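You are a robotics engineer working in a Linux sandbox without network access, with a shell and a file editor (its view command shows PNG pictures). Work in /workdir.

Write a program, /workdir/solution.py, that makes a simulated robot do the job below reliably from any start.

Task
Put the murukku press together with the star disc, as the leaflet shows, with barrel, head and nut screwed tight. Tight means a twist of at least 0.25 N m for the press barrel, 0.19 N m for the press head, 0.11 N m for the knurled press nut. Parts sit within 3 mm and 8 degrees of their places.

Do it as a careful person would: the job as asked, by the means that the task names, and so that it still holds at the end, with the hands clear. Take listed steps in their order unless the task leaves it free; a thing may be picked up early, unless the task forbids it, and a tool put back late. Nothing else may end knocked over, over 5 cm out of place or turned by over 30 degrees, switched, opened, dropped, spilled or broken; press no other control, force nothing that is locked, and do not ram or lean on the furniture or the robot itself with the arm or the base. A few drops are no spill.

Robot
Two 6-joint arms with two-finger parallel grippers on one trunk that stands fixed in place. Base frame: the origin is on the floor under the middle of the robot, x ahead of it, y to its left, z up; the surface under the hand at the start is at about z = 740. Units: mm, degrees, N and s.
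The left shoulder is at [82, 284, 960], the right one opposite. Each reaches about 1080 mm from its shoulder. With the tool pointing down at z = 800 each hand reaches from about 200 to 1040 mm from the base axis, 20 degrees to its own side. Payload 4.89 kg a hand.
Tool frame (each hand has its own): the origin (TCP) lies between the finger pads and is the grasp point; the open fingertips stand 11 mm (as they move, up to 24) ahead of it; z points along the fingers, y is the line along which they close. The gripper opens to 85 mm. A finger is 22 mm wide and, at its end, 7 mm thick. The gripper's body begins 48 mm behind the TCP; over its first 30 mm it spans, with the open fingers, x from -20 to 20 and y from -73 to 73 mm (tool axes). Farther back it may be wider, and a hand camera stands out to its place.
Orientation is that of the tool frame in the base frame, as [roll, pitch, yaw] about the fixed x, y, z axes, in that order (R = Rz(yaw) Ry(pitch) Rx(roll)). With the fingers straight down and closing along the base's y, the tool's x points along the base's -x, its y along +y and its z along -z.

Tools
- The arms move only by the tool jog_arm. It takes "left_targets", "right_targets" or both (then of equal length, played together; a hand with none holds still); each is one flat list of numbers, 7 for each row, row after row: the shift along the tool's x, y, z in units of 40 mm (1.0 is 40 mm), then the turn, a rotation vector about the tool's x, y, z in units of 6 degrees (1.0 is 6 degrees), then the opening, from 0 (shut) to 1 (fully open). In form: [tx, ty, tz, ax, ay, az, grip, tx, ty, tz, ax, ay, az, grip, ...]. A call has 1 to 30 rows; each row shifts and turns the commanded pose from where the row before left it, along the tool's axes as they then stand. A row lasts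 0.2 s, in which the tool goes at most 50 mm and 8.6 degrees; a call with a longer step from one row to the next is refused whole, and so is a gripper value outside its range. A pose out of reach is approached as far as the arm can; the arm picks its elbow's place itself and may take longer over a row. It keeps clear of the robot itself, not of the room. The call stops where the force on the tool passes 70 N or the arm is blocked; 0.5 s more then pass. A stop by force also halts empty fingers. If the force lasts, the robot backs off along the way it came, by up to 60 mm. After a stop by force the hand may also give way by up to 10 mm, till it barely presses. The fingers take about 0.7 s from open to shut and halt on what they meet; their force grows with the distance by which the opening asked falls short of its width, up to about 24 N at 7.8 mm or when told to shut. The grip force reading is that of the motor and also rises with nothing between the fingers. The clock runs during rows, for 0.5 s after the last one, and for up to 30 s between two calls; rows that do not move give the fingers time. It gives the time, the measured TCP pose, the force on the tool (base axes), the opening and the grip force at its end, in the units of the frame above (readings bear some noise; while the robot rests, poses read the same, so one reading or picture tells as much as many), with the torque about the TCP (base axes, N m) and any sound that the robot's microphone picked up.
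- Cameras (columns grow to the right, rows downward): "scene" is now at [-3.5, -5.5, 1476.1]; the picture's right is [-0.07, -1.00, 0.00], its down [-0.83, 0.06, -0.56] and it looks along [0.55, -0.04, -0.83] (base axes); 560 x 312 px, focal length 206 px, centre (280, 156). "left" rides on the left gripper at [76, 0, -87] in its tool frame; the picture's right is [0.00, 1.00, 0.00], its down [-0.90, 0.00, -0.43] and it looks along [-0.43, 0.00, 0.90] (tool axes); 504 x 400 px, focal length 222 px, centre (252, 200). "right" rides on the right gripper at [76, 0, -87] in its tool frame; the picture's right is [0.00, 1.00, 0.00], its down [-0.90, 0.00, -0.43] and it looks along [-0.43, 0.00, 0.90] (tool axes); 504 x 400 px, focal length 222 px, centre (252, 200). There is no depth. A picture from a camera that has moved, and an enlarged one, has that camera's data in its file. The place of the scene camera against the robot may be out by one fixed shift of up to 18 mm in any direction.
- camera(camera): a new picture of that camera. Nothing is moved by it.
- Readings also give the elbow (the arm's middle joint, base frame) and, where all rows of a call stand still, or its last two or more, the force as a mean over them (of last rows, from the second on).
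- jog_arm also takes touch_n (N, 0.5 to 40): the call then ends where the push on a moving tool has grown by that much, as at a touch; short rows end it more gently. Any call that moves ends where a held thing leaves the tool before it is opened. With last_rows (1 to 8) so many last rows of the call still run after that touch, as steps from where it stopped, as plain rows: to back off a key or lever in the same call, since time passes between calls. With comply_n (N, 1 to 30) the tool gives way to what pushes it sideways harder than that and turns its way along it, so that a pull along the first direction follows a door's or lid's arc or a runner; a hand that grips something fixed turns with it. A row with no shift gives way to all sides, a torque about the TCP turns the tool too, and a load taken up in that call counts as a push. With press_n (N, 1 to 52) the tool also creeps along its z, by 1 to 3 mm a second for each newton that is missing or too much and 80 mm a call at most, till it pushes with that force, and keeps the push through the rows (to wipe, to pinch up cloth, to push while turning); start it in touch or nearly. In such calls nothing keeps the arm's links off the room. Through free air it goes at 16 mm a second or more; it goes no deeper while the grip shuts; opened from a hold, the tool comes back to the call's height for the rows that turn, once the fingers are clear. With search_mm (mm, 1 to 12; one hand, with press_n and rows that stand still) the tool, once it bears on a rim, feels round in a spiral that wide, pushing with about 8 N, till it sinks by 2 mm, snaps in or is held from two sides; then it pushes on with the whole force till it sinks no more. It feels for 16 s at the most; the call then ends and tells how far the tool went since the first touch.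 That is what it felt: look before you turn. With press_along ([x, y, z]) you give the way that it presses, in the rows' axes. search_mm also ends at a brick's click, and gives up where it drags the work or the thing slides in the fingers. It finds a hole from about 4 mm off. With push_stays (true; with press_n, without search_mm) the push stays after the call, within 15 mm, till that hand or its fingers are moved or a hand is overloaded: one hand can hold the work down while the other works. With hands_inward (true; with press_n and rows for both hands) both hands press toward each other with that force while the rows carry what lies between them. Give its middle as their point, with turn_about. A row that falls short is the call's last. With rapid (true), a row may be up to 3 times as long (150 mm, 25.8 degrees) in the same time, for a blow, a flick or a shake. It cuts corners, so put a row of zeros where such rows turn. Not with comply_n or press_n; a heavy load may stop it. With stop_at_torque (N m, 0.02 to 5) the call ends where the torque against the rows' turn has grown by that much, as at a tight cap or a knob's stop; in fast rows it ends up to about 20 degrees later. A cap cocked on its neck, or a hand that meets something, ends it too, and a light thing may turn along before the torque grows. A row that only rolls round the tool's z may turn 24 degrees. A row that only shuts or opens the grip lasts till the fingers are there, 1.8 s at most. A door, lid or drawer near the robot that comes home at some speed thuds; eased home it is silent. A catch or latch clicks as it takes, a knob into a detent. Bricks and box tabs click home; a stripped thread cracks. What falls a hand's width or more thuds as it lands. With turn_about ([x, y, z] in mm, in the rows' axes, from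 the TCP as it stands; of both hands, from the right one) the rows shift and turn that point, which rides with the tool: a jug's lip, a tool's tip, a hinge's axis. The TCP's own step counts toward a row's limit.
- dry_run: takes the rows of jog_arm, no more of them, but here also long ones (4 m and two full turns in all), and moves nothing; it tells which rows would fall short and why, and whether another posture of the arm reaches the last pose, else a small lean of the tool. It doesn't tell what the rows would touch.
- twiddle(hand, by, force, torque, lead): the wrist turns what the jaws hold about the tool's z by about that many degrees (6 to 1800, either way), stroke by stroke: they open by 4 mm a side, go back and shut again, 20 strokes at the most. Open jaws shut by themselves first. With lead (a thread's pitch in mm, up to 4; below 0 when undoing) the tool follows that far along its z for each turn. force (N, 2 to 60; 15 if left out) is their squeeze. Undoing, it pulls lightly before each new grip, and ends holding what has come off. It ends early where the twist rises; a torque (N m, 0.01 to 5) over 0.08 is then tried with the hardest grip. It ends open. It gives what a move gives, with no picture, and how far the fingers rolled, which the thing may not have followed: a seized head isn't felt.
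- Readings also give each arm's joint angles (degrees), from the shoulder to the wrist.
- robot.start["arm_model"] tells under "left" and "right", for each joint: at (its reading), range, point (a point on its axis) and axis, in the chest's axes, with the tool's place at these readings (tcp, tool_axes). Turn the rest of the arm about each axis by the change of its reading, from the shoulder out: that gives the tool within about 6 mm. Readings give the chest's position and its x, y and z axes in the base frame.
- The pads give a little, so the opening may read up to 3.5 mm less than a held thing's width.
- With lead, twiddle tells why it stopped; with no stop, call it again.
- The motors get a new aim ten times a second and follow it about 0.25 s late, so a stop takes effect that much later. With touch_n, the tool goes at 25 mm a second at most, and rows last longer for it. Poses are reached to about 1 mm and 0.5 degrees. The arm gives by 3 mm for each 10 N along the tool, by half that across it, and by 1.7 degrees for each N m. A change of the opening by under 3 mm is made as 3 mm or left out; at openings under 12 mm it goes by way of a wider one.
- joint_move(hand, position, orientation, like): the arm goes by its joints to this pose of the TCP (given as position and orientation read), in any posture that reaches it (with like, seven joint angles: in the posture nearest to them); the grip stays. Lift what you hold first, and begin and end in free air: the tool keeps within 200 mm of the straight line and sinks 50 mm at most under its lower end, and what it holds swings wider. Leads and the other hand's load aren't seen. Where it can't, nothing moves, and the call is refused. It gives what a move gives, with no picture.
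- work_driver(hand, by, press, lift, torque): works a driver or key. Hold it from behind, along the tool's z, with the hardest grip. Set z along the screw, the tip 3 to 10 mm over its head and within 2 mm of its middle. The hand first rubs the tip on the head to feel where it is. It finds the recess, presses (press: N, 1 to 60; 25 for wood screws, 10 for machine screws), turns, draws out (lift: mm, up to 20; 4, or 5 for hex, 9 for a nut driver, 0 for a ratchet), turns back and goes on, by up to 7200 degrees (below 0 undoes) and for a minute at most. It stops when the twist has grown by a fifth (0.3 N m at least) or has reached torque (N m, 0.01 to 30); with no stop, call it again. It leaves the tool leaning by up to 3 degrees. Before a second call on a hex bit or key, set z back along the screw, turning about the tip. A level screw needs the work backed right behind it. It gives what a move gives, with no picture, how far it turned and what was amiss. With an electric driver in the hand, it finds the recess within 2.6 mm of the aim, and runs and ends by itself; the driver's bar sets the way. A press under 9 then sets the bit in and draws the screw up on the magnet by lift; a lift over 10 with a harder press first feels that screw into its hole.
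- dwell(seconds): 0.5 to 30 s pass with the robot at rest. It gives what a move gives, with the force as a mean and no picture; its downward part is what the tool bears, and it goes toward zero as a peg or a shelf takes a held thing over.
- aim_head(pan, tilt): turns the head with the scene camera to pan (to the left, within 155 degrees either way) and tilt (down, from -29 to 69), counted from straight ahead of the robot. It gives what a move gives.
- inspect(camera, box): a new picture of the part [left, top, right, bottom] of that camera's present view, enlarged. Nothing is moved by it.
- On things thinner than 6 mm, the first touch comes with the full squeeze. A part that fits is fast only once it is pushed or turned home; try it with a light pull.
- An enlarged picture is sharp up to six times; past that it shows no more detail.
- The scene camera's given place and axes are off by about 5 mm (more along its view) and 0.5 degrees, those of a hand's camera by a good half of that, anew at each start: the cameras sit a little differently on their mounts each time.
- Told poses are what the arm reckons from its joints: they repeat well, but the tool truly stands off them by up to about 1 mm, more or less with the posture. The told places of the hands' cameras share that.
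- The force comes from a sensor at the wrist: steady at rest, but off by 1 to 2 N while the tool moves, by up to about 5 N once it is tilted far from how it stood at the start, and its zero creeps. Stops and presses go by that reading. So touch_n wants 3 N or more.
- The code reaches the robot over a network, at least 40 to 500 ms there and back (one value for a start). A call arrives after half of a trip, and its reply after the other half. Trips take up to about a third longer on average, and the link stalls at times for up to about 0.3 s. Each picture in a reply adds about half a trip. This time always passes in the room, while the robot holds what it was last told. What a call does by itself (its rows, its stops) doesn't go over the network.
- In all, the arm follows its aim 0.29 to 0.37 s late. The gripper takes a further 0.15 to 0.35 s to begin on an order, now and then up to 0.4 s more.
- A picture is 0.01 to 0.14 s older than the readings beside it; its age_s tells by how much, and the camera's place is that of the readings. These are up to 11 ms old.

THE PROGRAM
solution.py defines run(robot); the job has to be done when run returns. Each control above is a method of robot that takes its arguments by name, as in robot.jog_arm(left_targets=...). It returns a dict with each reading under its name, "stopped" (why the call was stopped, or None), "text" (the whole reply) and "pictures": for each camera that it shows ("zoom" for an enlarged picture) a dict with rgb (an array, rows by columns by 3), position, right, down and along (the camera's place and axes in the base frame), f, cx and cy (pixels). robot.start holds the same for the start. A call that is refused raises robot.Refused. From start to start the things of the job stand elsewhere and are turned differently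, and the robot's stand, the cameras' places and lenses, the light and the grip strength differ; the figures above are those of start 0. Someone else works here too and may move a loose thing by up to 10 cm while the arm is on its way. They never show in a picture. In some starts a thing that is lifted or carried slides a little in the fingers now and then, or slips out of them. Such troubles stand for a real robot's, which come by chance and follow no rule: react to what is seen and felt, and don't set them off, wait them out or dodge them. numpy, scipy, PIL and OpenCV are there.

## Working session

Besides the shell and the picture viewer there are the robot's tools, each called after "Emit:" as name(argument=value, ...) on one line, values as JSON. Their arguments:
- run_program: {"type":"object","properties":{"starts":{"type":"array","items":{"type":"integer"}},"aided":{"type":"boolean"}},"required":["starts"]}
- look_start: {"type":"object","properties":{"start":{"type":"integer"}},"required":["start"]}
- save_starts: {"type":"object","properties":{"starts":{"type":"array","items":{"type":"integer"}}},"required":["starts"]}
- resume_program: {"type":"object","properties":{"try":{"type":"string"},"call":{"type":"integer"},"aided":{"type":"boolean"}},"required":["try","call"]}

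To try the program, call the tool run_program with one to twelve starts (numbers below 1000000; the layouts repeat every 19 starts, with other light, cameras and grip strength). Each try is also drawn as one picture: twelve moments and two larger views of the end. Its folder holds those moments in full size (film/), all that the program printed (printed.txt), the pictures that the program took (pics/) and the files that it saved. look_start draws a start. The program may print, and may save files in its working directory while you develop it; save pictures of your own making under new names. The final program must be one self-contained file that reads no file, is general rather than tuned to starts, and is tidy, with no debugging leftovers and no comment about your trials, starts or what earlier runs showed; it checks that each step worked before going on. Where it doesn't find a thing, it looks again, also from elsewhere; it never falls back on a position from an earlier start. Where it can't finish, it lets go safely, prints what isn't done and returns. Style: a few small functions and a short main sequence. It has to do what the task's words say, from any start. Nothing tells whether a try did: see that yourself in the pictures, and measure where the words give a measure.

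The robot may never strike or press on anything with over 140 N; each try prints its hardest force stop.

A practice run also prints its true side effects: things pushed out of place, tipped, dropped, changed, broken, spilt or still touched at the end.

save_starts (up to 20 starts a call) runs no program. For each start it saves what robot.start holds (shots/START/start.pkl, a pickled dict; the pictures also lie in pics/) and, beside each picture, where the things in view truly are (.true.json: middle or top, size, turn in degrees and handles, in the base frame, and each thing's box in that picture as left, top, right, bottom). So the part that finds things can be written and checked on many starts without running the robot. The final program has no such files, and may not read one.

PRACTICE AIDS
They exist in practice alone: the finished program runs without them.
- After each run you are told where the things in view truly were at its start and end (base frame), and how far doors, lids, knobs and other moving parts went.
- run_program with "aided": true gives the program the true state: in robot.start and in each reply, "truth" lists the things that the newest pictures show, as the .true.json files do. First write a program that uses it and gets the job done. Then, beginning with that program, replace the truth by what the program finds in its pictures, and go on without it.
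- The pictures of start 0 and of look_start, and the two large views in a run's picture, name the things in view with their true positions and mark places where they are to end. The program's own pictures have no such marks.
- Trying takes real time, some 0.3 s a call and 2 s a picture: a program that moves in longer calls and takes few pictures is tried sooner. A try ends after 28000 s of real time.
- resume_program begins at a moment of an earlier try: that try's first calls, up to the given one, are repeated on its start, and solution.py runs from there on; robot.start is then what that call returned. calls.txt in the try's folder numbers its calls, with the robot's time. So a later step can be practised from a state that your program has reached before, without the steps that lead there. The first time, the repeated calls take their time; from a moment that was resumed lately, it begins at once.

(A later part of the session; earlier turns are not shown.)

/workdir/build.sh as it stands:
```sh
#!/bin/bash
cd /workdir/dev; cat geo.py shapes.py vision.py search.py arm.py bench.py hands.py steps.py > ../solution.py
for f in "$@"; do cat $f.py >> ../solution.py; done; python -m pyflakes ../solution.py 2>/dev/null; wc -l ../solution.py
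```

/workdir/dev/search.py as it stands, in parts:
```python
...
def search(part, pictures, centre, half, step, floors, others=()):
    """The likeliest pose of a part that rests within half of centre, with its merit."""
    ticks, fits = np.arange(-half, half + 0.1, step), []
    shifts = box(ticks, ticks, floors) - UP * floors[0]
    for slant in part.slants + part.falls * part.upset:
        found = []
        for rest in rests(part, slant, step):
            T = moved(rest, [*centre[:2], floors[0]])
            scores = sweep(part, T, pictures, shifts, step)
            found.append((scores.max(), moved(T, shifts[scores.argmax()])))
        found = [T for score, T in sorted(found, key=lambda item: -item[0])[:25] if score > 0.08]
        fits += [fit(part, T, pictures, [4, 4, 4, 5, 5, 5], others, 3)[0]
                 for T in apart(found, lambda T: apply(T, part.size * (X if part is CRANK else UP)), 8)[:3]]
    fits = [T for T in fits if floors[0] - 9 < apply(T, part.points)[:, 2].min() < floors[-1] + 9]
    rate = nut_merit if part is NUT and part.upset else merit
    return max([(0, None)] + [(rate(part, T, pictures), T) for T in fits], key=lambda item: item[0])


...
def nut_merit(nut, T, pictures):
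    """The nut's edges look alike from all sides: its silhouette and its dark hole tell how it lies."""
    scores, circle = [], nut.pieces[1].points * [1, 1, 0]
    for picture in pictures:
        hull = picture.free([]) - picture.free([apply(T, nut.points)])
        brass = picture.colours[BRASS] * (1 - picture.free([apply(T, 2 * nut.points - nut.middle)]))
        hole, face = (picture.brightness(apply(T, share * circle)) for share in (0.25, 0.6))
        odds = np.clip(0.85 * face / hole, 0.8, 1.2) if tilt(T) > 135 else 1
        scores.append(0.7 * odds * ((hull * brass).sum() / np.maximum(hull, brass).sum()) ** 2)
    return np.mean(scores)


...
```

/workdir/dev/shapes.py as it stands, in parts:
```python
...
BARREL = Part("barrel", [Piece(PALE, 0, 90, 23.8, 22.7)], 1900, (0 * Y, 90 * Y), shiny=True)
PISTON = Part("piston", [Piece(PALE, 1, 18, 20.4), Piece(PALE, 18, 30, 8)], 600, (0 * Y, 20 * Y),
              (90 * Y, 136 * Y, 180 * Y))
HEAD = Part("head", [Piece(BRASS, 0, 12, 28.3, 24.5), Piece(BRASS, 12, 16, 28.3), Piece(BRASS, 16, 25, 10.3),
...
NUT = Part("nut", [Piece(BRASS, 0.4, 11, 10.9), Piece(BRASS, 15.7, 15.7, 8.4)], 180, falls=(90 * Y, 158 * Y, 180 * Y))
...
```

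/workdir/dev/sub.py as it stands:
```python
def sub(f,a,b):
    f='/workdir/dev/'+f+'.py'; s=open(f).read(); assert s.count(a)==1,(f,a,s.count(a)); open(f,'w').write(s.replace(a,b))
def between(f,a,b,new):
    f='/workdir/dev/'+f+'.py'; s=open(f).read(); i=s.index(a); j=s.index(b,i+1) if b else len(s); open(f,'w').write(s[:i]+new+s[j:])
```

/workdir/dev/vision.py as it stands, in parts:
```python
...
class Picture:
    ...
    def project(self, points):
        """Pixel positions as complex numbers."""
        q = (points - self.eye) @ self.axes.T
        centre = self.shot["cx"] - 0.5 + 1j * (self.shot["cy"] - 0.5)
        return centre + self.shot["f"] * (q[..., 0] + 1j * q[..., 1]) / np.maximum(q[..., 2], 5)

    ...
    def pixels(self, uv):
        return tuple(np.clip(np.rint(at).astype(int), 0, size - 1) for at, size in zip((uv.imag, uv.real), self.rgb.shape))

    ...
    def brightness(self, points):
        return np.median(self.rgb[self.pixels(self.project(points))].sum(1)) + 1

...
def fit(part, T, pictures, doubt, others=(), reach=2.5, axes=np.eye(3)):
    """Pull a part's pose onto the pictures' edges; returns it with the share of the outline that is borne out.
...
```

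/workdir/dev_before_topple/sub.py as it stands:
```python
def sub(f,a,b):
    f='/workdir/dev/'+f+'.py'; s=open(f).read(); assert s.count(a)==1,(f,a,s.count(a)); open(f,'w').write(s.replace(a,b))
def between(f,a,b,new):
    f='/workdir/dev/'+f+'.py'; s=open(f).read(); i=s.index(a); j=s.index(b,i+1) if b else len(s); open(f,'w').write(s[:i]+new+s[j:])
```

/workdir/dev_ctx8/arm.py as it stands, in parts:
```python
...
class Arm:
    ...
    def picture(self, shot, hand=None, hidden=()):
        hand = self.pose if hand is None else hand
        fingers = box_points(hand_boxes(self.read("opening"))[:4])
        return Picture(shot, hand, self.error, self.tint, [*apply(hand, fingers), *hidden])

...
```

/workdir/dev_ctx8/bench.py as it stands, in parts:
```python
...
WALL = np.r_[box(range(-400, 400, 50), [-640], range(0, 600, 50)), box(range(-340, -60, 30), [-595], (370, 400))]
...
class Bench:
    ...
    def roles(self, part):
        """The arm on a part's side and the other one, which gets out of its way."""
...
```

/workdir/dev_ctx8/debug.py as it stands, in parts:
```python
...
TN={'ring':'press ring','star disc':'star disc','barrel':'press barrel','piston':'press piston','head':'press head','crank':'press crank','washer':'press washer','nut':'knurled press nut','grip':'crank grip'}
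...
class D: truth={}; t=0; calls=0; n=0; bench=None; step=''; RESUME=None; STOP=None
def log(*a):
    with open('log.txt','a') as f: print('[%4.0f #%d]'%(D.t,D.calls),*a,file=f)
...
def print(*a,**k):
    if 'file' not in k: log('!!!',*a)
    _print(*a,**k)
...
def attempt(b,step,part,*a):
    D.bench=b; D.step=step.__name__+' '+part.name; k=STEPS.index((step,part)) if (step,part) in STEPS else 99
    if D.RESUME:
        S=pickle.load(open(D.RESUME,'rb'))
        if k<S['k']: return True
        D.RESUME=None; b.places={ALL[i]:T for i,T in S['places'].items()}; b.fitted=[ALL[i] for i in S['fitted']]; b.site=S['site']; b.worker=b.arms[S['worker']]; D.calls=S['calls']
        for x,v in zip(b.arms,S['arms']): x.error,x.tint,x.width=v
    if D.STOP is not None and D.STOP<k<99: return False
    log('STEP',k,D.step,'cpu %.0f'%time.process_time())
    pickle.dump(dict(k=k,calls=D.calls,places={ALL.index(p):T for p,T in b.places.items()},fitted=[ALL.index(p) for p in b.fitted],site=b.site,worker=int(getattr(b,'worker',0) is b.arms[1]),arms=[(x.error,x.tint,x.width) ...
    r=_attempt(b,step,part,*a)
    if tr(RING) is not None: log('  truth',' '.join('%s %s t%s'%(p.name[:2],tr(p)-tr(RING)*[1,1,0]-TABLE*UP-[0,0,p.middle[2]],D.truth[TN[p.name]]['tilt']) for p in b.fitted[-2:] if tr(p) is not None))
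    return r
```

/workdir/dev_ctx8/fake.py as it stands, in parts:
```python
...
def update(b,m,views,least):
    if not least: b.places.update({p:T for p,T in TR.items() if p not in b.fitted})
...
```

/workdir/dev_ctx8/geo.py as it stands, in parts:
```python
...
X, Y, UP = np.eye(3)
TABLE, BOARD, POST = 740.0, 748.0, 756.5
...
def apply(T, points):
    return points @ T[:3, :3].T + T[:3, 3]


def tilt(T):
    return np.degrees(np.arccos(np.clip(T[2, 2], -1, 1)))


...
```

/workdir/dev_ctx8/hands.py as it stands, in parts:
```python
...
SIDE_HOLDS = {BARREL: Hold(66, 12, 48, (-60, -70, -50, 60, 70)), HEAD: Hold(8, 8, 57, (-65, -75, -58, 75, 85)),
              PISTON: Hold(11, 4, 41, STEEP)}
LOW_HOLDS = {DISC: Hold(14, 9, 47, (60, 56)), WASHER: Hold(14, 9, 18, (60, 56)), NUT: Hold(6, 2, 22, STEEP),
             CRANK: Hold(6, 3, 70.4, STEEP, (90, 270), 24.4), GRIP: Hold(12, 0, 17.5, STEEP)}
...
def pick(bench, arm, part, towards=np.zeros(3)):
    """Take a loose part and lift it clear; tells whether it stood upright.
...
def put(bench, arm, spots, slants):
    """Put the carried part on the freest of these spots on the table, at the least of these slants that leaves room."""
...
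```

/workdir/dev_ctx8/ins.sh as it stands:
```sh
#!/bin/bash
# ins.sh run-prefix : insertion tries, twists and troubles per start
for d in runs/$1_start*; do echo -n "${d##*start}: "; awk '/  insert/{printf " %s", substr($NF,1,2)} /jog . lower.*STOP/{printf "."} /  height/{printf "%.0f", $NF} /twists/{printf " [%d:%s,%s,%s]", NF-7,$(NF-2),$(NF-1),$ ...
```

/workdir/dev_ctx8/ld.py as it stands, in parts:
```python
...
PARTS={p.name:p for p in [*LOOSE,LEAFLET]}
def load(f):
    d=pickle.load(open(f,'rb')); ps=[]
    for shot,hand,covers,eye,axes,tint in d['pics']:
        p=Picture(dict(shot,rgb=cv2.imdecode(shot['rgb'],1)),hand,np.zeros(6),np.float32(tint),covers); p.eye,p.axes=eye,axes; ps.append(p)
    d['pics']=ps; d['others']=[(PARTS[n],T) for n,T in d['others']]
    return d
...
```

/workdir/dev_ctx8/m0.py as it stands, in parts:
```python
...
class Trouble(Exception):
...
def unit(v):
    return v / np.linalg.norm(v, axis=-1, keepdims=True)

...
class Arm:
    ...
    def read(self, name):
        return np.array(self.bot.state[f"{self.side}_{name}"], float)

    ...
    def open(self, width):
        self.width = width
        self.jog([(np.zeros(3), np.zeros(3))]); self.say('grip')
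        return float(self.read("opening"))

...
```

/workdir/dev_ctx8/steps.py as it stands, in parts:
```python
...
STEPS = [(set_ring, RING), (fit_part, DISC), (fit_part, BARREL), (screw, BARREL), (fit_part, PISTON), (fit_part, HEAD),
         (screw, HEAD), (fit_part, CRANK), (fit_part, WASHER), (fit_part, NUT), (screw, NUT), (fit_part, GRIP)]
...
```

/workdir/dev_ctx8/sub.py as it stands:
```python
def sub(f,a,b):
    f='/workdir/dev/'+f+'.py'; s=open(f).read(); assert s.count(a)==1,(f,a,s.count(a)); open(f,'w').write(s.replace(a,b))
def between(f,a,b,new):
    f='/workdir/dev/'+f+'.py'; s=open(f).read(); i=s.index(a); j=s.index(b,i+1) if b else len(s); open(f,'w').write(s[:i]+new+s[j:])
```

View /tmp/a.png

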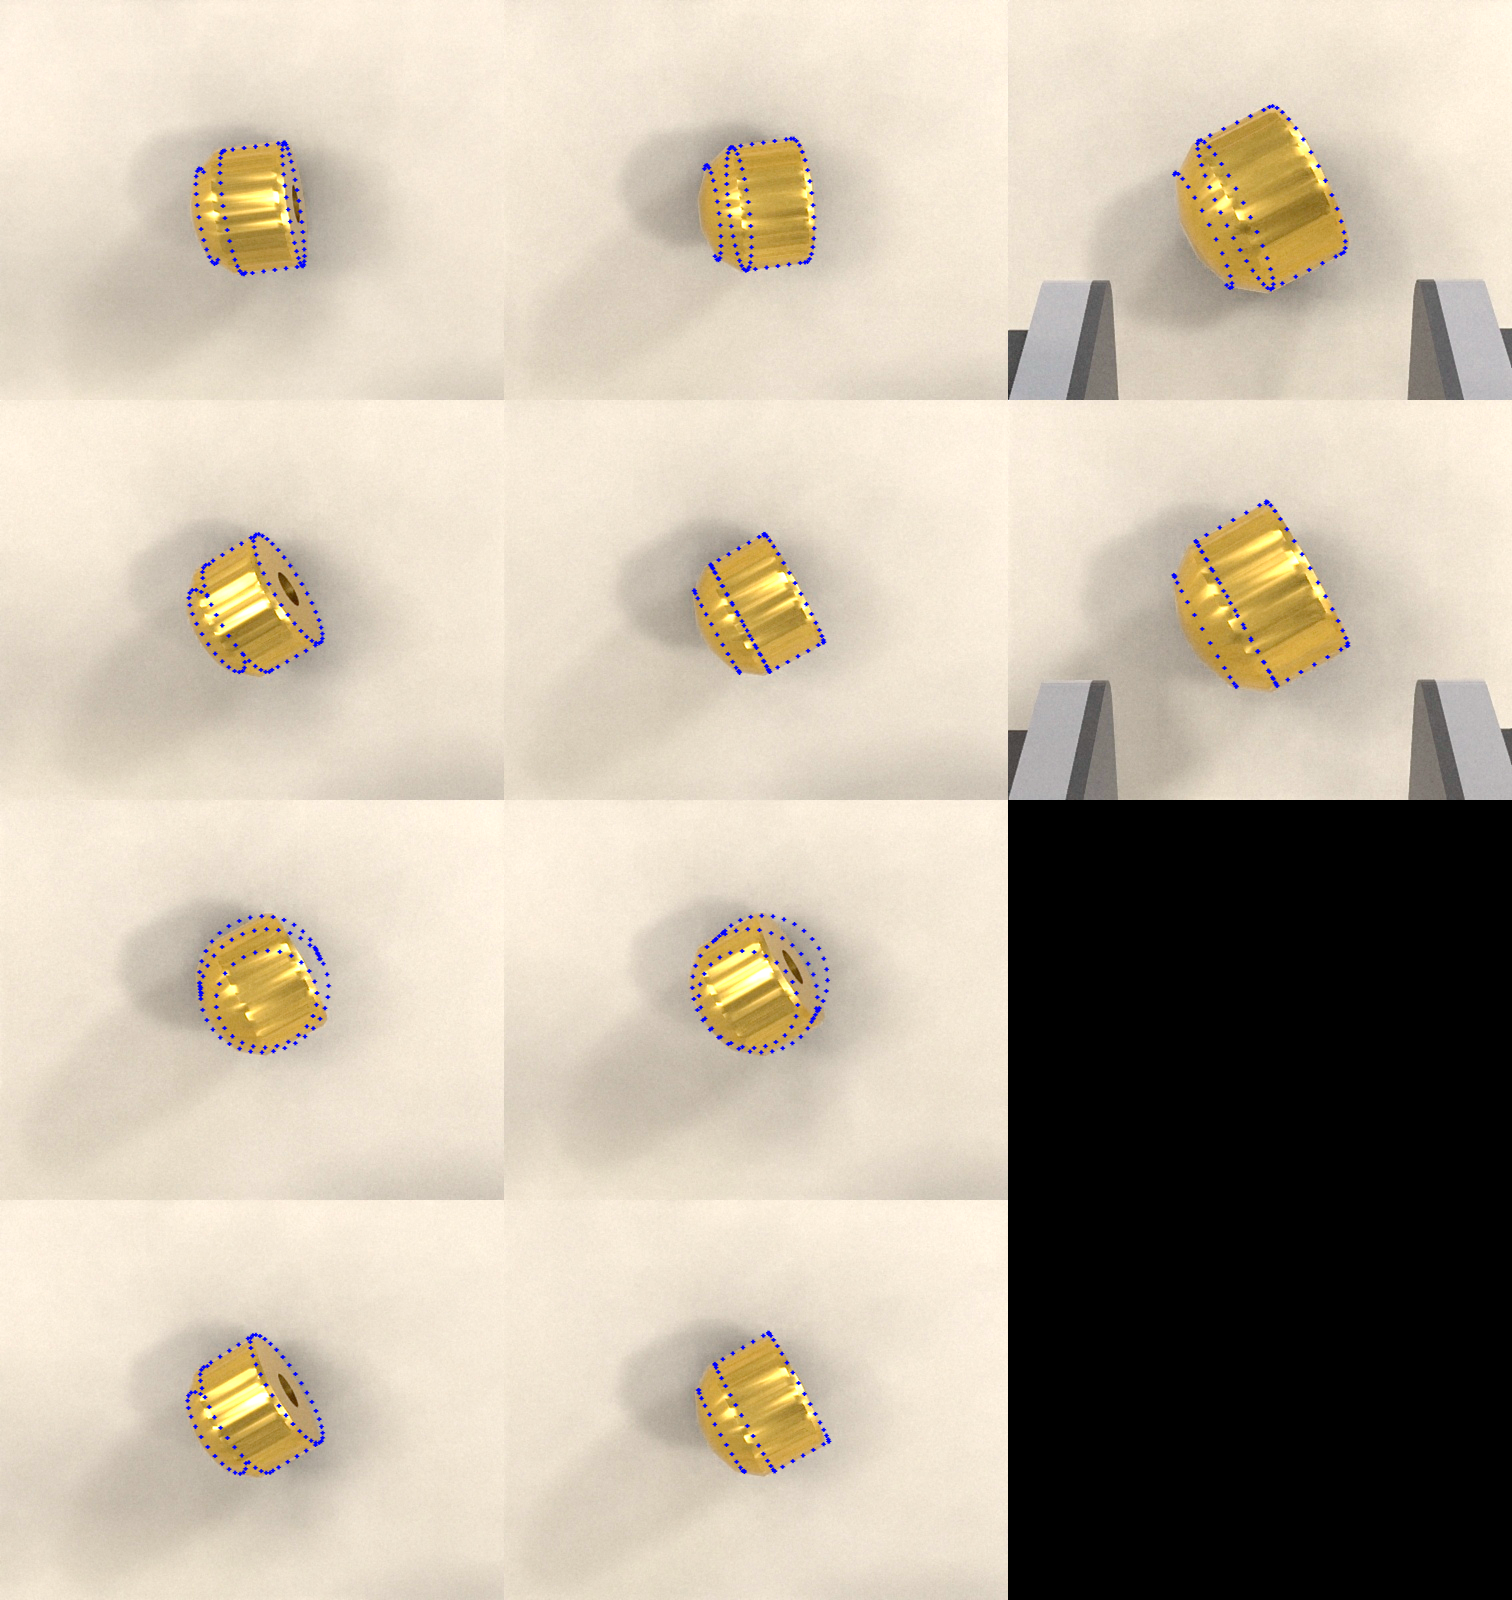

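```bash
cd /workdir && cat > /tmp/t.py <<'EOF'
exec(open('/workdir/dev/ld.py').read())
part=NUT
for f in sys.argv[1:]:
    d=load(f); t=d['truth']['knurled press nut']; out=[]
    for s in (158,180):
        part.slants=(s*Y,); sc,T=search(part,d['pics'],d['T0'][:3,3],9,1.5,d['args'][2])
        circle=unit(part.pieces[1].points*[1,1,0])
        for p in d['pics']:
            g=lambda r:p.rgb[p.pixels(p.project(apply(T,r*circle)))].sum(1)+1
            out.append('%.2f/%.2f/%.2f'%(np.percentile(g(4.5)/g(2),25),np.percentile(g(6),20)/np.percentile(g(1.7),80),np.log(g(7)).std()))
    print(f[5:-13],'true %3d'%t['tilt'],*out)
EOF
python /tmp/t.py runs/054_start40/dbg/0{13,18,22,35}*look_nut.pkl runs/043_start35/dbg/*look_nut.pkl runs/053_*/dbg/*look_nut.pkl runs/049_*/dbg/*look_nut.pkl
```

```text
054_start40/dbg/013 true   0 1.11/1.08/0.25 1.14/1.01/0.26 1.10/1.03/0.27 1.11/0.97/0.26
054_start40/dbg/018 true  90 0.89/0.87/0.33 0.40/0.42/0.38 0.88/0.83/0.25 0.47/0.46/0.35
054_start40/dbg/022 true  90 0.83/0.66/0.36 0.71/0.33/0.47 0.86/0.71/0.35 0.77/0.32/0.33
054_start40/dbg/035 true   0 0.95/0.79/0.38 0.95/0.75/0.31 1.03/0.83/0.32 1.00/0.74/0.34
043_start35/dbg/134 true   0 1.11/0.87/0.35 1.07/1.03/0.38 1.04/0.84/0.30 1.07/0.91/0.30
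043_start35/dbg/148 true 180 4.23/3.54/0.14 1.82/1.61/0.08 4.52/3.69/0.13 1.80/1.46/0.08
043_start35/dbg/178 true 180 1.73/1.65/0.09 4.88/3.94/0.13 1.76/1.55/0.08 3.99/3.47/0.14
043_start35/dbg/208 true 180 1.65/1.46/0.08 3.82/3.38/0.14 1.63/1.39/0.08 3.95/3.51/0.14
043_start35/dbg/212 true 158 1.76/1.77/0.04 1.88/1.73/0.03 1.79/1.74/0.03 1.79/1.77/0.03
053_start53/dbg/100 true   0 1.14/0.90/0.27 1.18/1.00/0.30 1.08/0.91/0.33 1.06/0.94/0.32
053_start55/dbg/087 true   0 1.15/1.02/0.38 1.08/0.93/0.39 1.00/0.80/0.17 0.97/0.61/0.17
053_start57/dbg/089 true   0 1.05/0.85/0.26 1.03/0.81/0.32 1.06/0.98/0.27 1.04/0.95/0.30
053_start59/dbg/091 true   0 1.07/1.06/0.24 1.07/1.00/0.25 1.08/1.06/0.22 1.12/1.08/0.25
053_start63/dbg/103 true   0 1.17/1.02/0.24 1.21/1.18/0.26 1.08/0.94/0.28 1.06/0.97/0.26
053_start64/dbg/127 true   0 1.08/0.89/0.46 1.08/1.02/0.47 0.98/0.64/0.41 1.03/0.80/0.42
053_start65/dbg/089 true   0 1.13/0.84/0.26 1.06/0.85/0.27 1.02/0.90/0.31 1.10/0.88/0.33
049_start45/dbg/109 true   0 1.07/0.77/0.30 1.12/0.88/0.33 1.11/0.83/0.40 1.02/0.79/0.38
049_start47/dbg/119 true   0 1.06/0.84/0.33 0.99/0.67/0.38 1.04/0.91/0.38 1.09/0.88/0.37
049_start48/dbg/087 true   0 1.06/0.69/0.31 0.95/0.63/0.38 1.07/0.89/0.37 1.07/0.86/0.40
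049_start49/dbg/105 true   0 1.14/1.13/0.28 1.19/1.17/0.26 1.09/1.09/0.21 1.14/1.05/0.19
049_start50/dbg/088 true   0 1.07/0.89/0.35 1.05/0.79/0.38 1.07/0.97/0.37 1.07/0.85/0.37
049_start51/dbg/103 true   0 1.05/0.84/0.31 1.17/1.10/0.25 1.09/0.86/0.36 1.14/0.99/0.33
049_start52/dbg/108 true   0 0.72/0.49/0.29 0.74/0.55/0.26 0.91/0.59/0.21 0.95/0.71/0.24
```

```bash
cd /workdir && cat > /tmp/ed.py <<'EOF'
exec(open('dev/sub.py').read())
sub('search','''scores, circle = [], nut.pieces[1].points * [1, 1, 0]''','''scores, circle = [], unit(nut.points * [1, 1, 0])''')
sub('search','''        hole, face = (picture.brightness(apply(T, share * circle)) for share in (0.25, 0.6))
        odds = np.clip(0.85 * face / hole, 0.8, 1.2) if tilt(T) > 135 else 1
''','''        hole, face = (picture.brightness(apply(T, radius * circle)) for radius in (2, 4.5))
        odds = np.clip(np.percentile(face / hole, 25) / 1.35, 0.8, 1.2) if tilt(T) > 135 else 1
''')
sub('search','''else UP)), 8)[:3]]''','''else UP)), 8)[:3 + 3 * part.upset]]''')
sub('vision','''np.median(self.rgb[self.pixels(self.project(points))].sum(1)) + 1''','''self.rgb[self.pixels(self.project(points))].sum(1) + 1''')
EOF
python /tmp/ed.py
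cat > dev/t_nut.py <<'EOF'
exec(open('/workdir/dev/ld.py').read())
name=sys.argv[1]; part=PARTS[name]; TN={'nut':'knurled press nut','grip':'crank grip','piston':'press piston','crank':'press crank'}[name]; part.upset=True
for f in sys.argv[2:]:
    d=load(f); t=d['truth'][TN]; c=np.array(t['centre'],float)
    sc,T=search(part,d['pics'][:2],c+np.random.randn(3)*2,9,np.clip(part.size/18,1,3),np.linspace(TABLE,POST,5))
    sup=fit(part,fit(part,T,d['pics'],[2]*6,(),1.2)[0],d['pics'][-1:],[1]*6,(),1.2)[1] if T is not None else 0
    print(f[5:-4],'true %3d'%t['tilt'],'=>',*(() if T is None else ('%.2f %3.0f sup %.2f'%(sc,tilt(T),sup),apply(T,part.middle)-c,'WRONG'*int(abs(tilt(T)-t['tilt'])>20))),flush=True)
EOF
(python dev/t_nut.py nut runs/053_*/dbg/*look_nut.pkl runs/049_*/dbg/*look_nut.pkl > /tmp/o1 &) ; time python dev/t_nut.py nut runs/054_start40/dbg/0{13,16,18,20,22,24,26,28,30,31,33,35}*_nut.pkl runs/043_start35/dbg/{135,149,179,209,213}*_nut.pkl; cat /tmp/o1
```

```text
054_start40/dbg/013_look_nut true   0 => 0.66   0 sup 0.45 [ 0.2 -0.  -0.5] 
054_start40/dbg/016_pick_nut true   0 => 0.66   0 sup 0.33 [ 0.3 -0.1 -0.4] 
054_start40/dbg/018_look_nut true  90 => 0.57  86 sup 0.30 [-0.1  0.4  0. ] 
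054_start40/dbg/020_pick_nut true  90 => 0.58  86 sup 0.29 [-0.2  0.5  0.1] 
054_start40/dbg/022_look_nut true  90 => 0.54  88 sup 0.28 [-0.6  0.1 -0.1] 
054_start40/dbg/024_pick_nut true  90 => 0.51  92 sup 0.28 [-1.2  0.7  0. ] 
054_start40/dbg/026_look_nut true  88 => 0.52  87 sup 0.27 [-0.4  0.4  0.1] 
054_start40/dbg/028_pick_nut true  88 => 0.49  89 sup 0.31 [-0.6  0.8  1. ] 
054_start40/dbg/030_look_nut true  88 => 0.51  88 sup 0.27 [-0.4  0.6 -0.9] 
054_start40/dbg/031_look_nut true  88 => 0.51  87 sup 0.25 [-0.1  0.5 -0.5] 
054_start40/dbg/033_pick_nut true  88 => 0.51  88 sup 0.34 [-0.3  0.5 -0.1] 
054_start40/dbg/035_look_nut true   0 => 0.55   1 sup 0.45 [ 0.1 -0.8  0.3] 
043_start35/dbg/135_pick_nut true   0 => 0.64   0 sup 0.41 [-0.4  0.  -0.3] 
043_start35/dbg/149_pick_nut true 180 => 0.70 180 sup 0.57 [-0.2  0.   0.3] 
043_start35/dbg/179_pick_nut true 180 => 0.69 180 sup 0.56 [-0.5 -0.3  1.1] 
043_start35/dbg/209_pick_nut true 180 => 0.70 180 sup 0.56 [-0.5  0.4  0.5] 
043_start35/dbg/213_pick_nut true 158 => 0.72 159 sup 0.58 [-0.7 -0.3  1.1] 
053_start53/dbg/100_look_nut true   0 => 0.64   0 sup 0.42 [ 0.3 -0.   0. ] 
053_start55/dbg/087_look_nut true   0 => 0.65   0 sup 0.46 [-0.7 -0.7 -0.5] 
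053_start57/dbg/089_look_nut true   0 => 0.64   1 sup 0.42 [-0.5  0.4 -0.2] 
053_start59/dbg/091_look_nut true   0 => 0.62   0 sup 0.46 [ 0.4 -0.3 -0.8] 
053_start63/dbg/103_look_nut true   0 => 0.66   0 sup 0.44 [-0.2 -0.1  0.5] 
053_start64/dbg/127_look_nut true   0 => 0.65   0 sup 0.44 [ 0.2 -0.6 -0.2] 
053_start65/dbg/089_look_nut true   0 => 0.66   1 sup 0.43 [-0.1 -0.4  1.4] 
049_start45/dbg/109_look_nut true   0 => 0.66   0 sup 0.43 [-0.2 -0.5  0. ] 
049_start47/dbg/119_look_nut true   0 => 0.58   1 sup 0.46 [-0.3  0.6  0. ] 
049_start48/dbg/087_look_nut true   0 => 0.66   0 sup 0.43 [ 0.2 -0.1 -0.5] 
049_start49/dbg/105_look_nut true   0 => 0.62   0 sup 0.44 [-1.3  0.  -0.2] 
049_start50/dbg/088_look_nut true   0 => 0.65   1 sup 0.44 [ 0.7 -0.2  0.7] 
049_start51/dbg/103_look_nut true   0 => 0.65   1 sup 0.44 [ 0.3 -0.3  0.4] 
049_start52/dbg/108_look_nut true   0 => 0.59   1 sup 0.47 [-0.1 -0.2  0.1] 
real	0m54.246s
user	0m53.575s
sys	0m0.255s
```

```bash
cd /workdir; (python dev/t_nut.py grip runs/05[34]_*/dbg/*look_grip.pkl runs/049_*/dbg/*look_grip.pkl > /tmp/o1; python dev/t_nut.py piston runs/053_*/dbg/*look_piston.pkl runs/04[79]_*/dbg/*look_piston.pkl >> /tmp/o1 ) & python dev/t_nut.py crank runs/05[34]_*/dbg/*look_crank.pkl runs/049_*/dbg/*look_crank.pkl; wait; cat /tmp/o1
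```

```text
053_start53/dbg/080_look_crank true   0 => 0.57   3 sup 0.63 [ 0.9 -0.6  0.2] 
053_start54/dbg/083_look_crank true  10 => 0.54   9 sup 0.65 [0.1 0.2 1.4] 
053_start54/dbg/087_look_crank true  90 => 0.40  97 sup 0.44 [ 1.9 -0.2 -2. ] 
053_start54/dbg/091_look_crank true  90 => 0.42  90 sup 0.59 [-0.7 -0.2  0.8] 
053_start54/dbg/095_look_crank true  90 => 0.42  90 sup 0.57 [-0.7 -0.9  1.3] 
053_start54/dbg/099_look_crank true  90 => 0.41  96 sup 0.46 [ 1.2 -0.7 -1.9] 
053_start55/dbg/067_look_crank true   0 => 0.59   1 sup 0.63 [-0.1 -0.5 -0. ] 
053_start57/dbg/067_look_crank true   0 => 0.58   2 sup 0.56 [ 0.8 -0.1 -0. ] 
053_start59/dbg/071_look_crank true   0 => 0.54   2 sup 0.63 [-1.  -0.2  0.6] 
053_start63/dbg/083_look_crank true   0 => 0.60   1 sup 0.67 [-0.3  0.3  1.7] 
053_start64/dbg/107_look_crank true   0 => 0.58   0 sup 0.64 [ 1.7 -0.5  1. ] 
053_start65/dbg/067_look_crank true   0 => 0.57   1 sup 0.58 [ 0.4 -0.9  1.5] 
054_start40/dbg/005_look_crank true   0 => 0.53   0 sup 0.68 [-1.1  0.2  1.4] 
054_start40/dbg/008_look_crank true  90 => 0.41  89 sup 0.58 [ 0.3 -0.2  0.7] 
054_start40/dbg/009_look_crank true  90 => 0.42  90 sup 0.58 [ 0.2 -0.1  0.8] 
054_start40/dbg/012_look_crank true   0 => 0.57   0 sup 0.61 [-1.2 -0.1  1.2] 
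054_start40/dbg/036_look_crank true   0 => 0.55   1 sup 0.66 [-1.  -0.2  0.4] 
054_start40/dbg/039_look_crank true  90 => 0.38  89 sup 0.57 [ 0.9 -0.   0.5] 
054_start40/dbg/040_look_crank true  90 => 0.41  90 sup 0.57 [0.6 0.1 1. ] 
054_start40/dbg/041_look_crank true  90 => 0.40  90 sup 0.57 [0.7 0.  0.7] 
054_start40/dbg/044_look_crank true   0 => 0.54   0 sup 0.59 [-1.4 -0.2  0.9] 
049_start45/dbg/085_look_crank true   0 => 0.55   0 sup 0.62 [0.7 0.3 1.8] 
049_start47/dbg/087_look_crank true  11 => 0.46   1 sup 0.58 [ 0.7 -0.7  3.6] 
049_start47/dbg/091_look_crank true   0 => 0.58   1 sup 0.58 [-0.6 -0.6  1.4] 
049_start47/dbg/095_look_crank true   0 => 0.55   1 sup 0.58 [-0.5 -0.8  0.9] 
049_start48/dbg/067_look_crank true   0 => 0.52   1 sup 0.63 [-1.1 -0.5  1.4] 
049_start49/dbg/083_look_crank true  13 => 0.53  11 sup 0.65 [-2.5 -2.  -0.5] 
049_start50/dbg/064_look_crank true   0 => 0.59   1 sup 0.68 [ 0.  -0.3  1.7] 
049_start50/dbg/068_look_crank true   0 => 0.55   1 sup 0.67 [-0.3 -0.3  0.9] 
049_start51/dbg/083_look_crank true   0 => 0.60   3 sup 0.63 [-1.2 -1.3  1.1] 
049_start52/dbg/088_look_crank true   0 => 0.58   1 sup 0.69 [-1.   0.8  0.7] 
053_start53/dbg/117_look_grip true   0 => 0.69   0 sup 0.61 [0.5 0.4 1.1] 
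053_start53/dbg/122_look_grip true  90 => 0.60  89 sup 0.47 [ 0.8  0.3 -0.1] 
053_start53/dbg/123_look_grip true  90 => 0.61  89 sup 0.40 [0.6 0.5 0.3] 
053_start53/dbg/124_look_grip true  90 => 0.58  89 sup 0.49 [0.5 0.3 0.4] 
053_start53/dbg/127_look_grip true  90 => 0.47  91 sup 0.51 [0.6 0.4 0.2] 
053_start53/dbg/128_look_grip true  90 => 0.56  89 sup 0.49 [ 0.7  0.3 -0.4] 
053_start53/dbg/129_look_grip true  90 => 0.53  91 sup 0.51 [0.7 0.4 0.1] 
053_start53/dbg/132_look_grip true  90 => 0.54  89 sup 0.52 [0.8 0.4 0. ] 
053_start53/dbg/133_look_grip true  90 => 0.57  89 sup 0.52 [ 0.6  0.4 -0.3] 
053_start53/dbg/134_look_grip true  90 => 0.54  89 sup 0.52 [0.6 0.5 0. ] 
053_start53/dbg/137_look_grip true  90 => 0.55  89 sup 0.53 [0.6 0.4 0. ] 
053_start53/dbg/138_look_grip true  90 => 0.52  89 sup 0.49 [0.5 0.4 0.7] 
053_start53/dbg/139_look_grip true  90 => 0.52  90 sup 0.51 [0.3 0.5 0.7] 
053_start55/dbg/104_look_grip true   0 => 0.52   1 sup 0.43 [-1.   0.1  1.3] 
053_start57/dbg/106_look_grip true   0 => 0.43   1 sup 0.41 [-0.3 -0.1  0.5] 
053_start59/dbg/108_look_grip true   0 => 0.61   0 sup 0.53 [-0.1  0.   1.1] 
053_start63/dbg/120_look_grip true   0 => 0.48   1 sup 0.51 [-0.  -0.3  0.6] 
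053_start64/dbg/144_look_grip true   0 => 0.69   0 sup 0.59 [ 0.2 -0.5  0.2] 
053_start65/dbg/116_look_grip true   0 => 0.71   0 sup 0.62 [-0.7  0.3  1.2] 
054_start40/dbg/001_look_grip true   0 => 0.65   0 sup 0.47 [0.5 0.2 0.4] 
054_start40/dbg/004_look_grip true   0 => 0.73   0 sup 0.60 [-0.6 -0.4  0.8] 
049_start45/dbg/128_look_grip true   0 => 0.67   0 sup 0.60 [-0.2 -0.3  0.6] 
049_start47/dbg/136_look_grip true   0 => 0.45   1 sup 0.43 [-0.4  1.2  0.6] 
049_start48/dbg/106_look_grip true   0 => 0.45   1 sup 0.42 [-0.8 -0.3  0.8] 
049_start49/dbg/126_look_grip true   0 => 0.70   0 sup 0.61 [-1.6 -0.4  0.5] 
049_start50/dbg/107_look_grip true   0 => 0.38   0 sup 0.43 [0.8 0.  0.1] 
049_start50/dbg/112_look_grip true   0 =>
049_start50/dbg/113_look_grip true   0 =>
049_start50/dbg/114_look_grip true   0 =>
049_start50/dbg/117_look_grip true   0 => 0.51   1 sup 0.50 [ 0.4 -0.4  1.3] 
049_start51/dbg/122_look_grip true   0 => 0.72   0 sup 0.59 [-0.3 -0.5  1.5] 
049_start52/dbg/125_look_grip true   0 => 0.68   0 sup 0.62 [-0.5 -0.3  0.7] 
053_start53/dbg/051_look_piston true   0 => 0.86 180 sup 0.78 [ -0.    0.3 -10.9] WRONG
053_start54/dbg/054_look_piston true  25 => 0.64  26 sup 0.70 [-0.8 -0.2 -0. ] 
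053_start55/dbg/038_look_piston true   0 => 0.79 180 sup 0.75 [ -0.5   0.5 -11.8] WRONG
053_start57/dbg/038_look_piston true   0 => 0.93 179 sup 0.78 [ -0.7  -0.1 -11.6] WRONG
053_start59/dbg/038_look_piston true  20 => 0.47  22 sup 0.64 [ 0.4 -0.8  0.4] 
053_start63/dbg/054_look_piston true   0 => 0.91 180 sup 0.78 [  0.1  -1.3 -11.6] WRONG
053_start64/dbg/078_look_piston true  17 => 0.67  17 sup 0.68 [-0.   0.1 -0.2] 
053_start65/dbg/038_look_piston true   0 => 0.90 180 sup 0.79 [ -0.3   0.3 -11.9] WRONG
047_start37/dbg/057_look_piston true  19 => 0.64  19 sup 0.62 [ 0.  -0.6  0.8] 
047_start38/dbg/056_look_piston true   0 => 0.89 180 sup 0.79 [  0.1  -0.1 -11.2] WRONG
047_start39/dbg/054_look_piston true   0 => 0.79 180 sup 0.75 [ -0.7  -0.2 -11.9] WRONG
047_start40/dbg/038_look_piston true  20 => 0.61  22 sup 0.66 [ 0.1 -0.7 -0.1] 
047_start41/dbg/067_look_piston true  16 => 0.64  17 sup 0.67 [ 0.1 -0.6 -0.1] 
047_start42/dbg/038_look_piston true   0 => 0.89 180 sup 0.78 [  0.7  -0.1 -11.8] WRONG
047_start43/dbg/038_look_piston true   0 => 0.92 180 sup 0.78 [  0.2   0.1 -11.5] WRONG
047_start44/dbg/054_look_piston true   0 => 0.91 180 sup 0.79 [  0.8  -0.2 -12.3] WRONG
049_start45/dbg/056_look_piston true  17 => 0.69  17 sup 0.65 [0.2 0.1 0. ] 
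049_start46/dbg/038_look_piston true   0 => 0.89 179 sup 0.79 [  0.1   0.2 -11.8] WRONG
049_start47/dbg/058_look_piston true  24 => 0.61  25 sup 0.72 [0.2 0.4 0.5] 
049_start48/dbg/038_look_piston true   0 => 0.79 180 sup 0.77 [  1.9   2.7 -12.1] WRONG
049_start49/dbg/054_look_piston true  22 => 0.63 153 sup 0.70 [-0.6  4.5 -9.3] WRONG
049_start50/dbg/038_look_piston true   0 => 0.70 179 sup 0.75 [  0.3  -0.2 -12. ] WRONG
049_start51/dbg/054_look_piston true   0 => 0.79 180 sup 0.77 [ -0.3   0.7 -11.8] WRONG
049_start52/dbg/059_look_piston true   0 => 0.83 179 sup 0.78 [ -0.3  -0.2 -10.8] WRONG
```

```bash
cd /workdir && cat > /tmp/ed.py <<'EOF'
exec(open('dev/sub.py').read())
sub('shapes','''600, (0 * Y, 20 * Y),
              (90 * Y, 136 * Y, 180 * Y))''','''600, (0 * Y, 20 * Y), (90 * Y, 136 * Y))''')
EOF
python /tmp/ed.py; for r in 047 049 053; do dev/ins.sh $r | grep -v "^ "; done | cut -c1-220
python - <<'EOF'
import pickle
for r,k in (('053_start53',11),('053_start54',7)):
    S=pickle.load(open(f'runs/{r}/state99.pkl','rb')); print(S['calls'],S['fitted'],list(S['places'])); S['k']=k; pickle.dump(S,open(f'runs/{r}/state98.pkl','wb'))
EOF
tail -5 runs/053_start53/log.txt; tail -3 runs/053_start53/calls.txt | cut -c1-200; grep -n "b.wall" dev/debug.py
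```

```text
37:  ! di.23 ba8 FLIP ba.12 [2:0.03,0.03,0.02] [-1:twists,0.48,0.66] pi71 he.89 [2:-0.26,-0.21,-0.23] [4:-0.56,-0.54,-0.59] cr.152 wa...168 nu..170 [1:0.00,-0.01,-0.01] [0:0.17,0.20,0.26] gr.162 !
38:  di.24 ba.8 FLIP ba.13 [2:0.00,0.00,0.00] [0:0.33,0.38,0.44] pi71 he.89 [2:-0.33,-0.35,-0.35] [13:-0.53,-0.69,-0.75] cr.152 wa...166 nu...170 [1:0.01,-0.00,-0.00] [5:0.14,0.15,0.19] gr.163 !
39:  di.24 ba8 FLIP ba.12 [2:-0.01,0.00,-0.01] [1:0.26,0.40,0.57] pi72 he.89 [2:0.08,0.12,0.12] [5:-0.29,-0.21,-0.11] cr.162 wa..171 nu..170 [1:-0.03,-0.03,-0.02] [3:0.09,0.14,0.14] gr.163 !
40:  di.23 ba.12 [2:-0.01,-0.02,-0.02] [0:0.41,0.55,0.48] pi74 he.89 [2:0.35,0.37,0.36] [0:0.01,-0.01,-0.06] cr.162 wa..169 ! ! ! ! ! !
41:  ! di.24 ba8 FLIP ba....12 [2:-0.01,-0.00,-0.01] [0:0.31,0.43,0.51] pi71 he.90 [2:0.29,0.29,0.20] [4:-0.07,-0.08,-0.16] cr.151 wa...168 nu..172 [1:-0.01,-0.01,-0.01] [1:0.12,0.16,0.21] gr.162 !
42:  di.24 ba.13 [2:0.01,0.01,0.00] [0:0.33,0.45,0.53] pi71 he.88 [2:0.26,0.20,0.29] [6:-0.09,-0.10,-0.11] cr.160 wa....171 nu..170 [2:-0.01,0.00,-0.01] [2:0.14,0.15,0.14] gr.162 !
43:  di.24 ba.13 [2:-0.00,0.02,0.01] [0:0.35,0.34,0.46] pi72 he.89 [2:-0.01,0.06,0.04] [5:-0.27,-0.27,-0.41] cr.151 wa..167 nu..170 [1:-0.02,-0.02,-0.02] [0:0.10,0.13,0.16] gr.162 !
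44:  di.25 ba9 FLIP ba.12 [2:0.02,0.02,0.02] [1:0.39,0.50,0.65] pi71 ! he.88 [2:-0.12,-0.17,-0.12] [7:-0.45,-0.34,-1.04] cr.151 wa..168 nu..170 [1:0.04,0.03,0.04] [4:0.20,0.21,0.25] gr.162 !
45:  di.24 ba8 FLIP ba..12 [2:0.01,0.01,0.01] [2:0.28,0.39,0.49] pi72 he.89 [2:0.06,0.06,0.08] [5:-0.23,-0.24,-0.27] cr.152 wa....167 nu...171 [1:0.00,0.00,0.00] [-1:0.13,0.18,0.15] gr.174 !
46:  di.24 ba.12 [2:0.00,0.01,0.01] [1:0.41,0.22,0.45] pi71 he.90 [2:0.38,0.41,0.38] [4:0.04,-0.01,-0.05] LEANT LEANT ! LEANT LEANT ! ! ! ! ! ! ! ! ! !
47:  di.24 ba9 FLIP ! ba.13 [2:-0.01,-0.02,-0.01] [2:0.28,0.42,0.54] pi72 he.89 [2:0.21,0.16,0.08] [4:-0.17,-0.24,-0.19] cr ! ! cr.151 wa....167 nu..170 [1:-0.02,-0.01,-0.01] [-1:0.13,0.14,0.22] gr.162 !
48:  di.24 ba.12 [2:0.00,0.00,0.00] [1:0.27,0.44,0.59] pi72 he.89 [2:0.32,0.31,0.34] [3:0.03,-0.06,-0.09] cr.151 wa..167 nu...170 [1:-0.03,-0.03,-0.02] [0:0.08,0.18,0.22] gr.162 !
49:  di.24 ba9 FLIP ba.12 [2:0.02,0.03,0.03] [0:0.44,0.53,0.58] pi71 he.89 [2:0.08,0.08,0.06] [2:-0.22,-0.25,-0.28] cr.151 wa...167 nu....172 [1:0.01,0.01,0.01] [-1:0.13,0.16,0.17] gr.162 !
50:  di.24 ba.12 [2:0.01,0.00,0.00] [0:0.33,0.33,0.61] pi72 he.90 [2:0.10,0.13,0.10] [4:-0.21,-0.26,-0.27] cr ! cr.152 wa..167 nu...170 [1:-0.03,-0.03,-0.03] [1:0.06,0.13,0.20] gr ! ! gr.163 !
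51:  di.24 ba8 FLIP ba.12 [2:0.02,0.01,0.01] [0:0.39,0.39,0.53] pi72 he.89 [2:0.24,0.25,0.23] [3:0.07,-0.20,-0.17] cr.151 wa..168 nu...170 [1:-0.01,-0.00,0.01] [-1:0.13,0.15,0.17] gr.162 !
52:  ! di.25 ba8 FLIP ba..13 [2:0.03,0.02,0.01] [2:0.37,0.48,0.34] pi72 he.89 [2:0.01,-0.01,-0.04] [6:-0.29,-0.32,-0.46] cr.151 wa..167 nu..171 [1:-0.00,0.01,-0.00] [0:0.12,0.18,0.20] gr.162 !
53:  ! di.24 ! ba..12 [2:-0.00,-0.00,0.01] [0:0.27,0.42,0.54] pi72 he.89 [2:-0.47,-0.49,-0.38] [6:-0.78,-0.79,-0.84] cr.152 wa..167 nu..170 [1:-0.01,-0.00,-0.00] [0:0.14,0.16,0.17] gr ! ! ! ! ! !
54:  di.23 ba8 FLIP ba.12 [2:-0.02,-0.02,-0.01] [0:0.31,0.41,0.49] pi71 he.89 [2:-0.17,-0.22,-0.21] [7:-0.49,-0.47,-0.81] cr ! ! ! ! ! !
55:  di.23 ba.12 [2:0.00,0.00,-0.01] [0:0.30,0.40,0.48] pi72 he.89 [2:-0.10,-0.11,-0.08] [3:-0.45,-0.44,-0.46] cr.150 wa..168 nu..170 [2:-0.00,-0.01,-0.00] [2:0.13,0.15,0.15] gr..162 !
57:  di.23 ba.12 [2:-0.01,0.00,-0.00] [3:0.35,0.41,0.55] pi71 he.89 [2:-0.35,-0.28,-0.31] [5:-0.64,-0.61,-0.66] cr.151 wa...165 nu..170 [1:0.00,0.00,0.01] [3:0.14,0.16,0.17] gr.162 !
59:  di.25 ba.12 [2:0.01,0.00,0.01] [6:0.37,0.43,0.45] pi73 ! he.88 [2:-0.05,-0.04,-0.13] [6:-0.45,-0.42,-0.44] cr.151 wa..168 nu..171 [1:0.00,0.01,0.01] [0:0.15,0.18,0.20] gr.163 !
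63:  di.24 ba8 FLIP ba.13 [2:-0.01,-0.00,-0.01] [0:0.38,0.52,0.67] pi71 he.89 [2:0.58,0.63,0.60] [3:0.23,0.29,0.18] cr.151 wa..166 nu..170 [1:0.01,0.01,0.00] [5:0.16,0.18,0.21] gr.173 !
64:  di.24 ba8 FLIP ! ba8 FLIP ba ! ba.13 [2:-0.02,-0.02,-0.02] [0:0.35,0.50,0.53] pi72 he.89 [1:0.06,-0.09,0.02] [3:-0.31,-0.35,-0.38] cr.151 wa..166 nu..170 [1:-0.01,0.00,0.00] [0:0.10,0.19,0.20] gr.162 !
65:  di.24 ba.12 [2:-0.00,-0.01,-0.01] [2:0.27,0.37,0.49] pi71 he.89 [2:0.21,0.19,0.18] [5:-0.15,-0.15,-0.17] cr.152 wa...167 nu.......170 [2:-0.00,-0.00,-0.00] [7:0.10,0.16,0.18] gr.161 !
1078 [0, 1, 3, 6, 2, 7, 10, 8] [11, 4, 5, 0, 1, 3, 6, 2, 7, 10, 8]
724 [0, 1, 3, 6, 2] [11, 4, 5, 8, 9, 10, 0, 1, 3, 6, 2, 7]
[1338 #1078]   truth wa [  0.    1.  161.3] t0 nu [  0.    0.  164.9] t0
[1338 #1078] STEP 99 withdraw ring cpu 138
[1340 #1079]      let go l [671.6  -5.2 833.2] op 72.8
[1349 #1084]   truth wa [  0.    1.  161.3] t0 nu [  0.    0.  164.9] t0
[1349 #1084] !!! Not done: fit_part (grip)
1082 1344.0 s jog_arm
1083 1344.0 s dry_run
1084 1348.7 s jog_arm
```

```bash
cd /workdir && python - <<'EOF'
exec(open('dev/sub.py').read())
sub('debug',"b.site=S['site'];","b.site=S['site']; b.wall=b.site+WALL;")
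EOF
cat > dev/x2.py <<'EOF'
TOPPLE={}
_fit_part=fit_part
def fit_part(bench, part):
    slants=TOPPLE.get(part)
    if not slants: return _fit_part(bench,part)
    log('EXPERIMENT',part.name,slants); slant=slants[0]
    arm,_=bench.roles(part); H=LOW_HOLDS if part in LOW_HOLDS else SIDE_HOLDS
    keep_=H[part]
    if slant>100: H[part]=keep_._replace(leans=(130,-125))
    try: pick(bench,arm,part,UP if slant<100 else 0*UP)
    finally: H[part]=keep_
    del slants[0]
    put(bench,arm,[bench.site+[-100,-130,0],bench.site+[-20,-160,0],bench.site+[30,-230,0],bench.site+[-120,0,0]],[slant])
    raise Trouble('toppled')
_run=run
def run(robot):
    t=robot.start['time']
    D.RESUME='/workdir/runs/'+('053_start53/state98.pkl' if t>1300 else '053_start54/state98.pkl' if t>800 else '047_start40/state7.pkl')
    if t<800: TOPPLE.update({NUT:[90,180]})
    _run(robot)
EOF
./build.sh debug x2; tail -1 runs/053_start54/calls.txt; sed -n 452p runs/047_start40/calls.txt
```

```text
1440 ../solution.py
728 920.4 s jog_arm
452 728.4 s inspect
```

Emit:
resume_program(try="047_start40", call=452, aided=true)

```text
start 40: the program ran to its end; ended at 1225 s after 324 calls; force stops 0; side effects: none; picture: runs/055_start40/film.png
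truly, at the start (base frame, mm): press ring middle [678.0, 42.0, 749.0], turned -92.0 degrees; star disc middle [590.0, 293.0, 758.0], turned 89.0 degrees; press piston middle [832.0, 175.0, 761.0], turned 91.0 degrees; press crank middle [712.0, -311.0, 767.0], turned 124.0 degrees; press washer middle [679.0, 241.0, 757.0], turned 89.0 degrees; crank grip middle [529.0, -321.0, 762.0], turned -76.0 degrees; press barrel middle [769.0, 300.0, 772.0], turned -34.0 degrees; press head middle [687.0, 341.0, 765.0], turned -41.0 degrees; knurled press nut middle [625.0, -342.0, 757.0], turned 163.0 degrees; sieve disc middle [588.0, 203.0, 758.0], turned 89.0 degrees; press disc board middle [675.0, 291.0, 748.0], turned -91.0 degrees; ribbon disc middle [593.0, 383.0, 758.0], turned 89.0 degrees; press crank board middle [673.0, -319.0, 744.0], turned -106.0 degrees; murukku press leaflet middle [968.0, 188.0, 873.0], turned -90.0 degrees
truly, at the end (base frame, mm): press ring middle [722.0, 45.0, 749.0], turned 22.0 degrees; press crank middle [701.0, 35.0, 909.0], turned -156.0 degrees; press washer middle [723.0, 45.0, 903.0], turned -126.0 degrees; crank grip middle [675.0, 25.0, 916.0], turned -74.0 degrees; press barrel middle [722.0, 45.0, 791.0], turned -79.0 degrees; press head middle [722.0, 45.0, 869.0], turned 104.0 degrees; knurled press nut middle [722.0, 45.0, 914.0], turned 51.0 degrees; ribbon disc middle [593.0, 383.0, 758.0], turned 89.0 degrees; sieve disc middle [588.0, 203.0, 758.0], turned 89.0 degrees; press crank board middle [673.0, -319.0, 744.0], turned -106.0 degrees; press disc board middle [675.0, 291.0, 748.0], turned -91.0 degrees
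fit_part (crank): the crank has been moved
Done.
```

```bash
cd /workdir; grep -A14 "height" runs/055_start40/log.txt | head -24 | cut -c1-200; python - <<'EOF'
exec(open('dev/sub.py').read())
sub('x2',"_run=run","STEPS=[(fit_part if s is _fit_part else s,p) for s,p in STEPS]\n_run=run")
EOF
./build.sh debug x2
```

```text
[ 814 #516]    height 150.2
[ 815 #517]      let go r [723.9  40.3 916.4] op 34.6
[ 817 #518]   sits right crank
[ 823 #523]    fit12 sight_press press sup 0.54 shift [-0.3 -0.2 -0. ] turn 0.0 est-true [ 0.  -0.4]
[ 826 #526]    fit13 sight_press press sup 0.51 shift [0.1 0.1 0. ] turn 0.0 est-true [ 0.1 -0.1]
[ 826 #527]    fit14 sits crank sup 0.57 shift [-0.3 -1.7 -0.5] turn 6.1 est-true [ 0.2 -0.4  1.3] tilt 5.7/8
[ 826 #527]   truth he [ 0.  0. 84.] t0 cr [  6.  -25.  148.2] t8
[ 826 #527] STEP 8 fit_part washer cpu 14
[ 830 #529]   pick left washer
[ 837 #538]    update sp:587,199 sp:591,382 nu:0 gr:534,-318 wa:1 le:957,186
[ 837 #538]    search15 look washer 0.72 [679.  240.3 757.2] est-true [ 0.  -0.7  0.2] tilt 0.2/0
[ 837 #542]    choose [679.  240.2 774.1] az 180 lean 0
[ 842 #545]    fit16 pick washer sup 0.73 shift [-0.  -0.1  0.4] turn 0.3 est-true [ 0.  -0.8  0.5] tilt 0.3/0
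[ 842 #545]    fit17 pick washer sup 0.68 shift [ 0.1 -0.1  0. ] turn 0.0 est-true [ 0.2 -0.9  0.5] tilt 0.2/0
[ 850 #548]      grip l [678.9 239.5 774.1] op 17.9 f 35.3 F [0.  0.  0.7]
--
[ 868 #563]    height 167.2
[ 869 #564]      let go l [721.7  46.5 925.8] op 29.4
[ 871 #565]   sits left washer
[ 875 #570]    fit22 sight_press press sup 0.54 shift [ 0.1 -0.2 -0. ] turn 0.0 est-true [-0.  -0.4]
[ 878 #573]    fit23 sight_press press sup 0.55 shift [-0.   0.2  0. ] turn 0.1 est-true [-0.1 -0.1]
[ 878 #574]    fit24 sits washer sup 0.61 shift [ 0.2 -0.7  2.2] turn 4.0 est-true [0.2 0.2 0.9] tilt 4.0/9
[ 878 #574]   truth cr [  7.  -25.  148.2] t9 wa [  0.   -1.  163.3] t9
[ 878 #574] STEP 9 fit_part nut cpu 16
1441 ../solution.py
```

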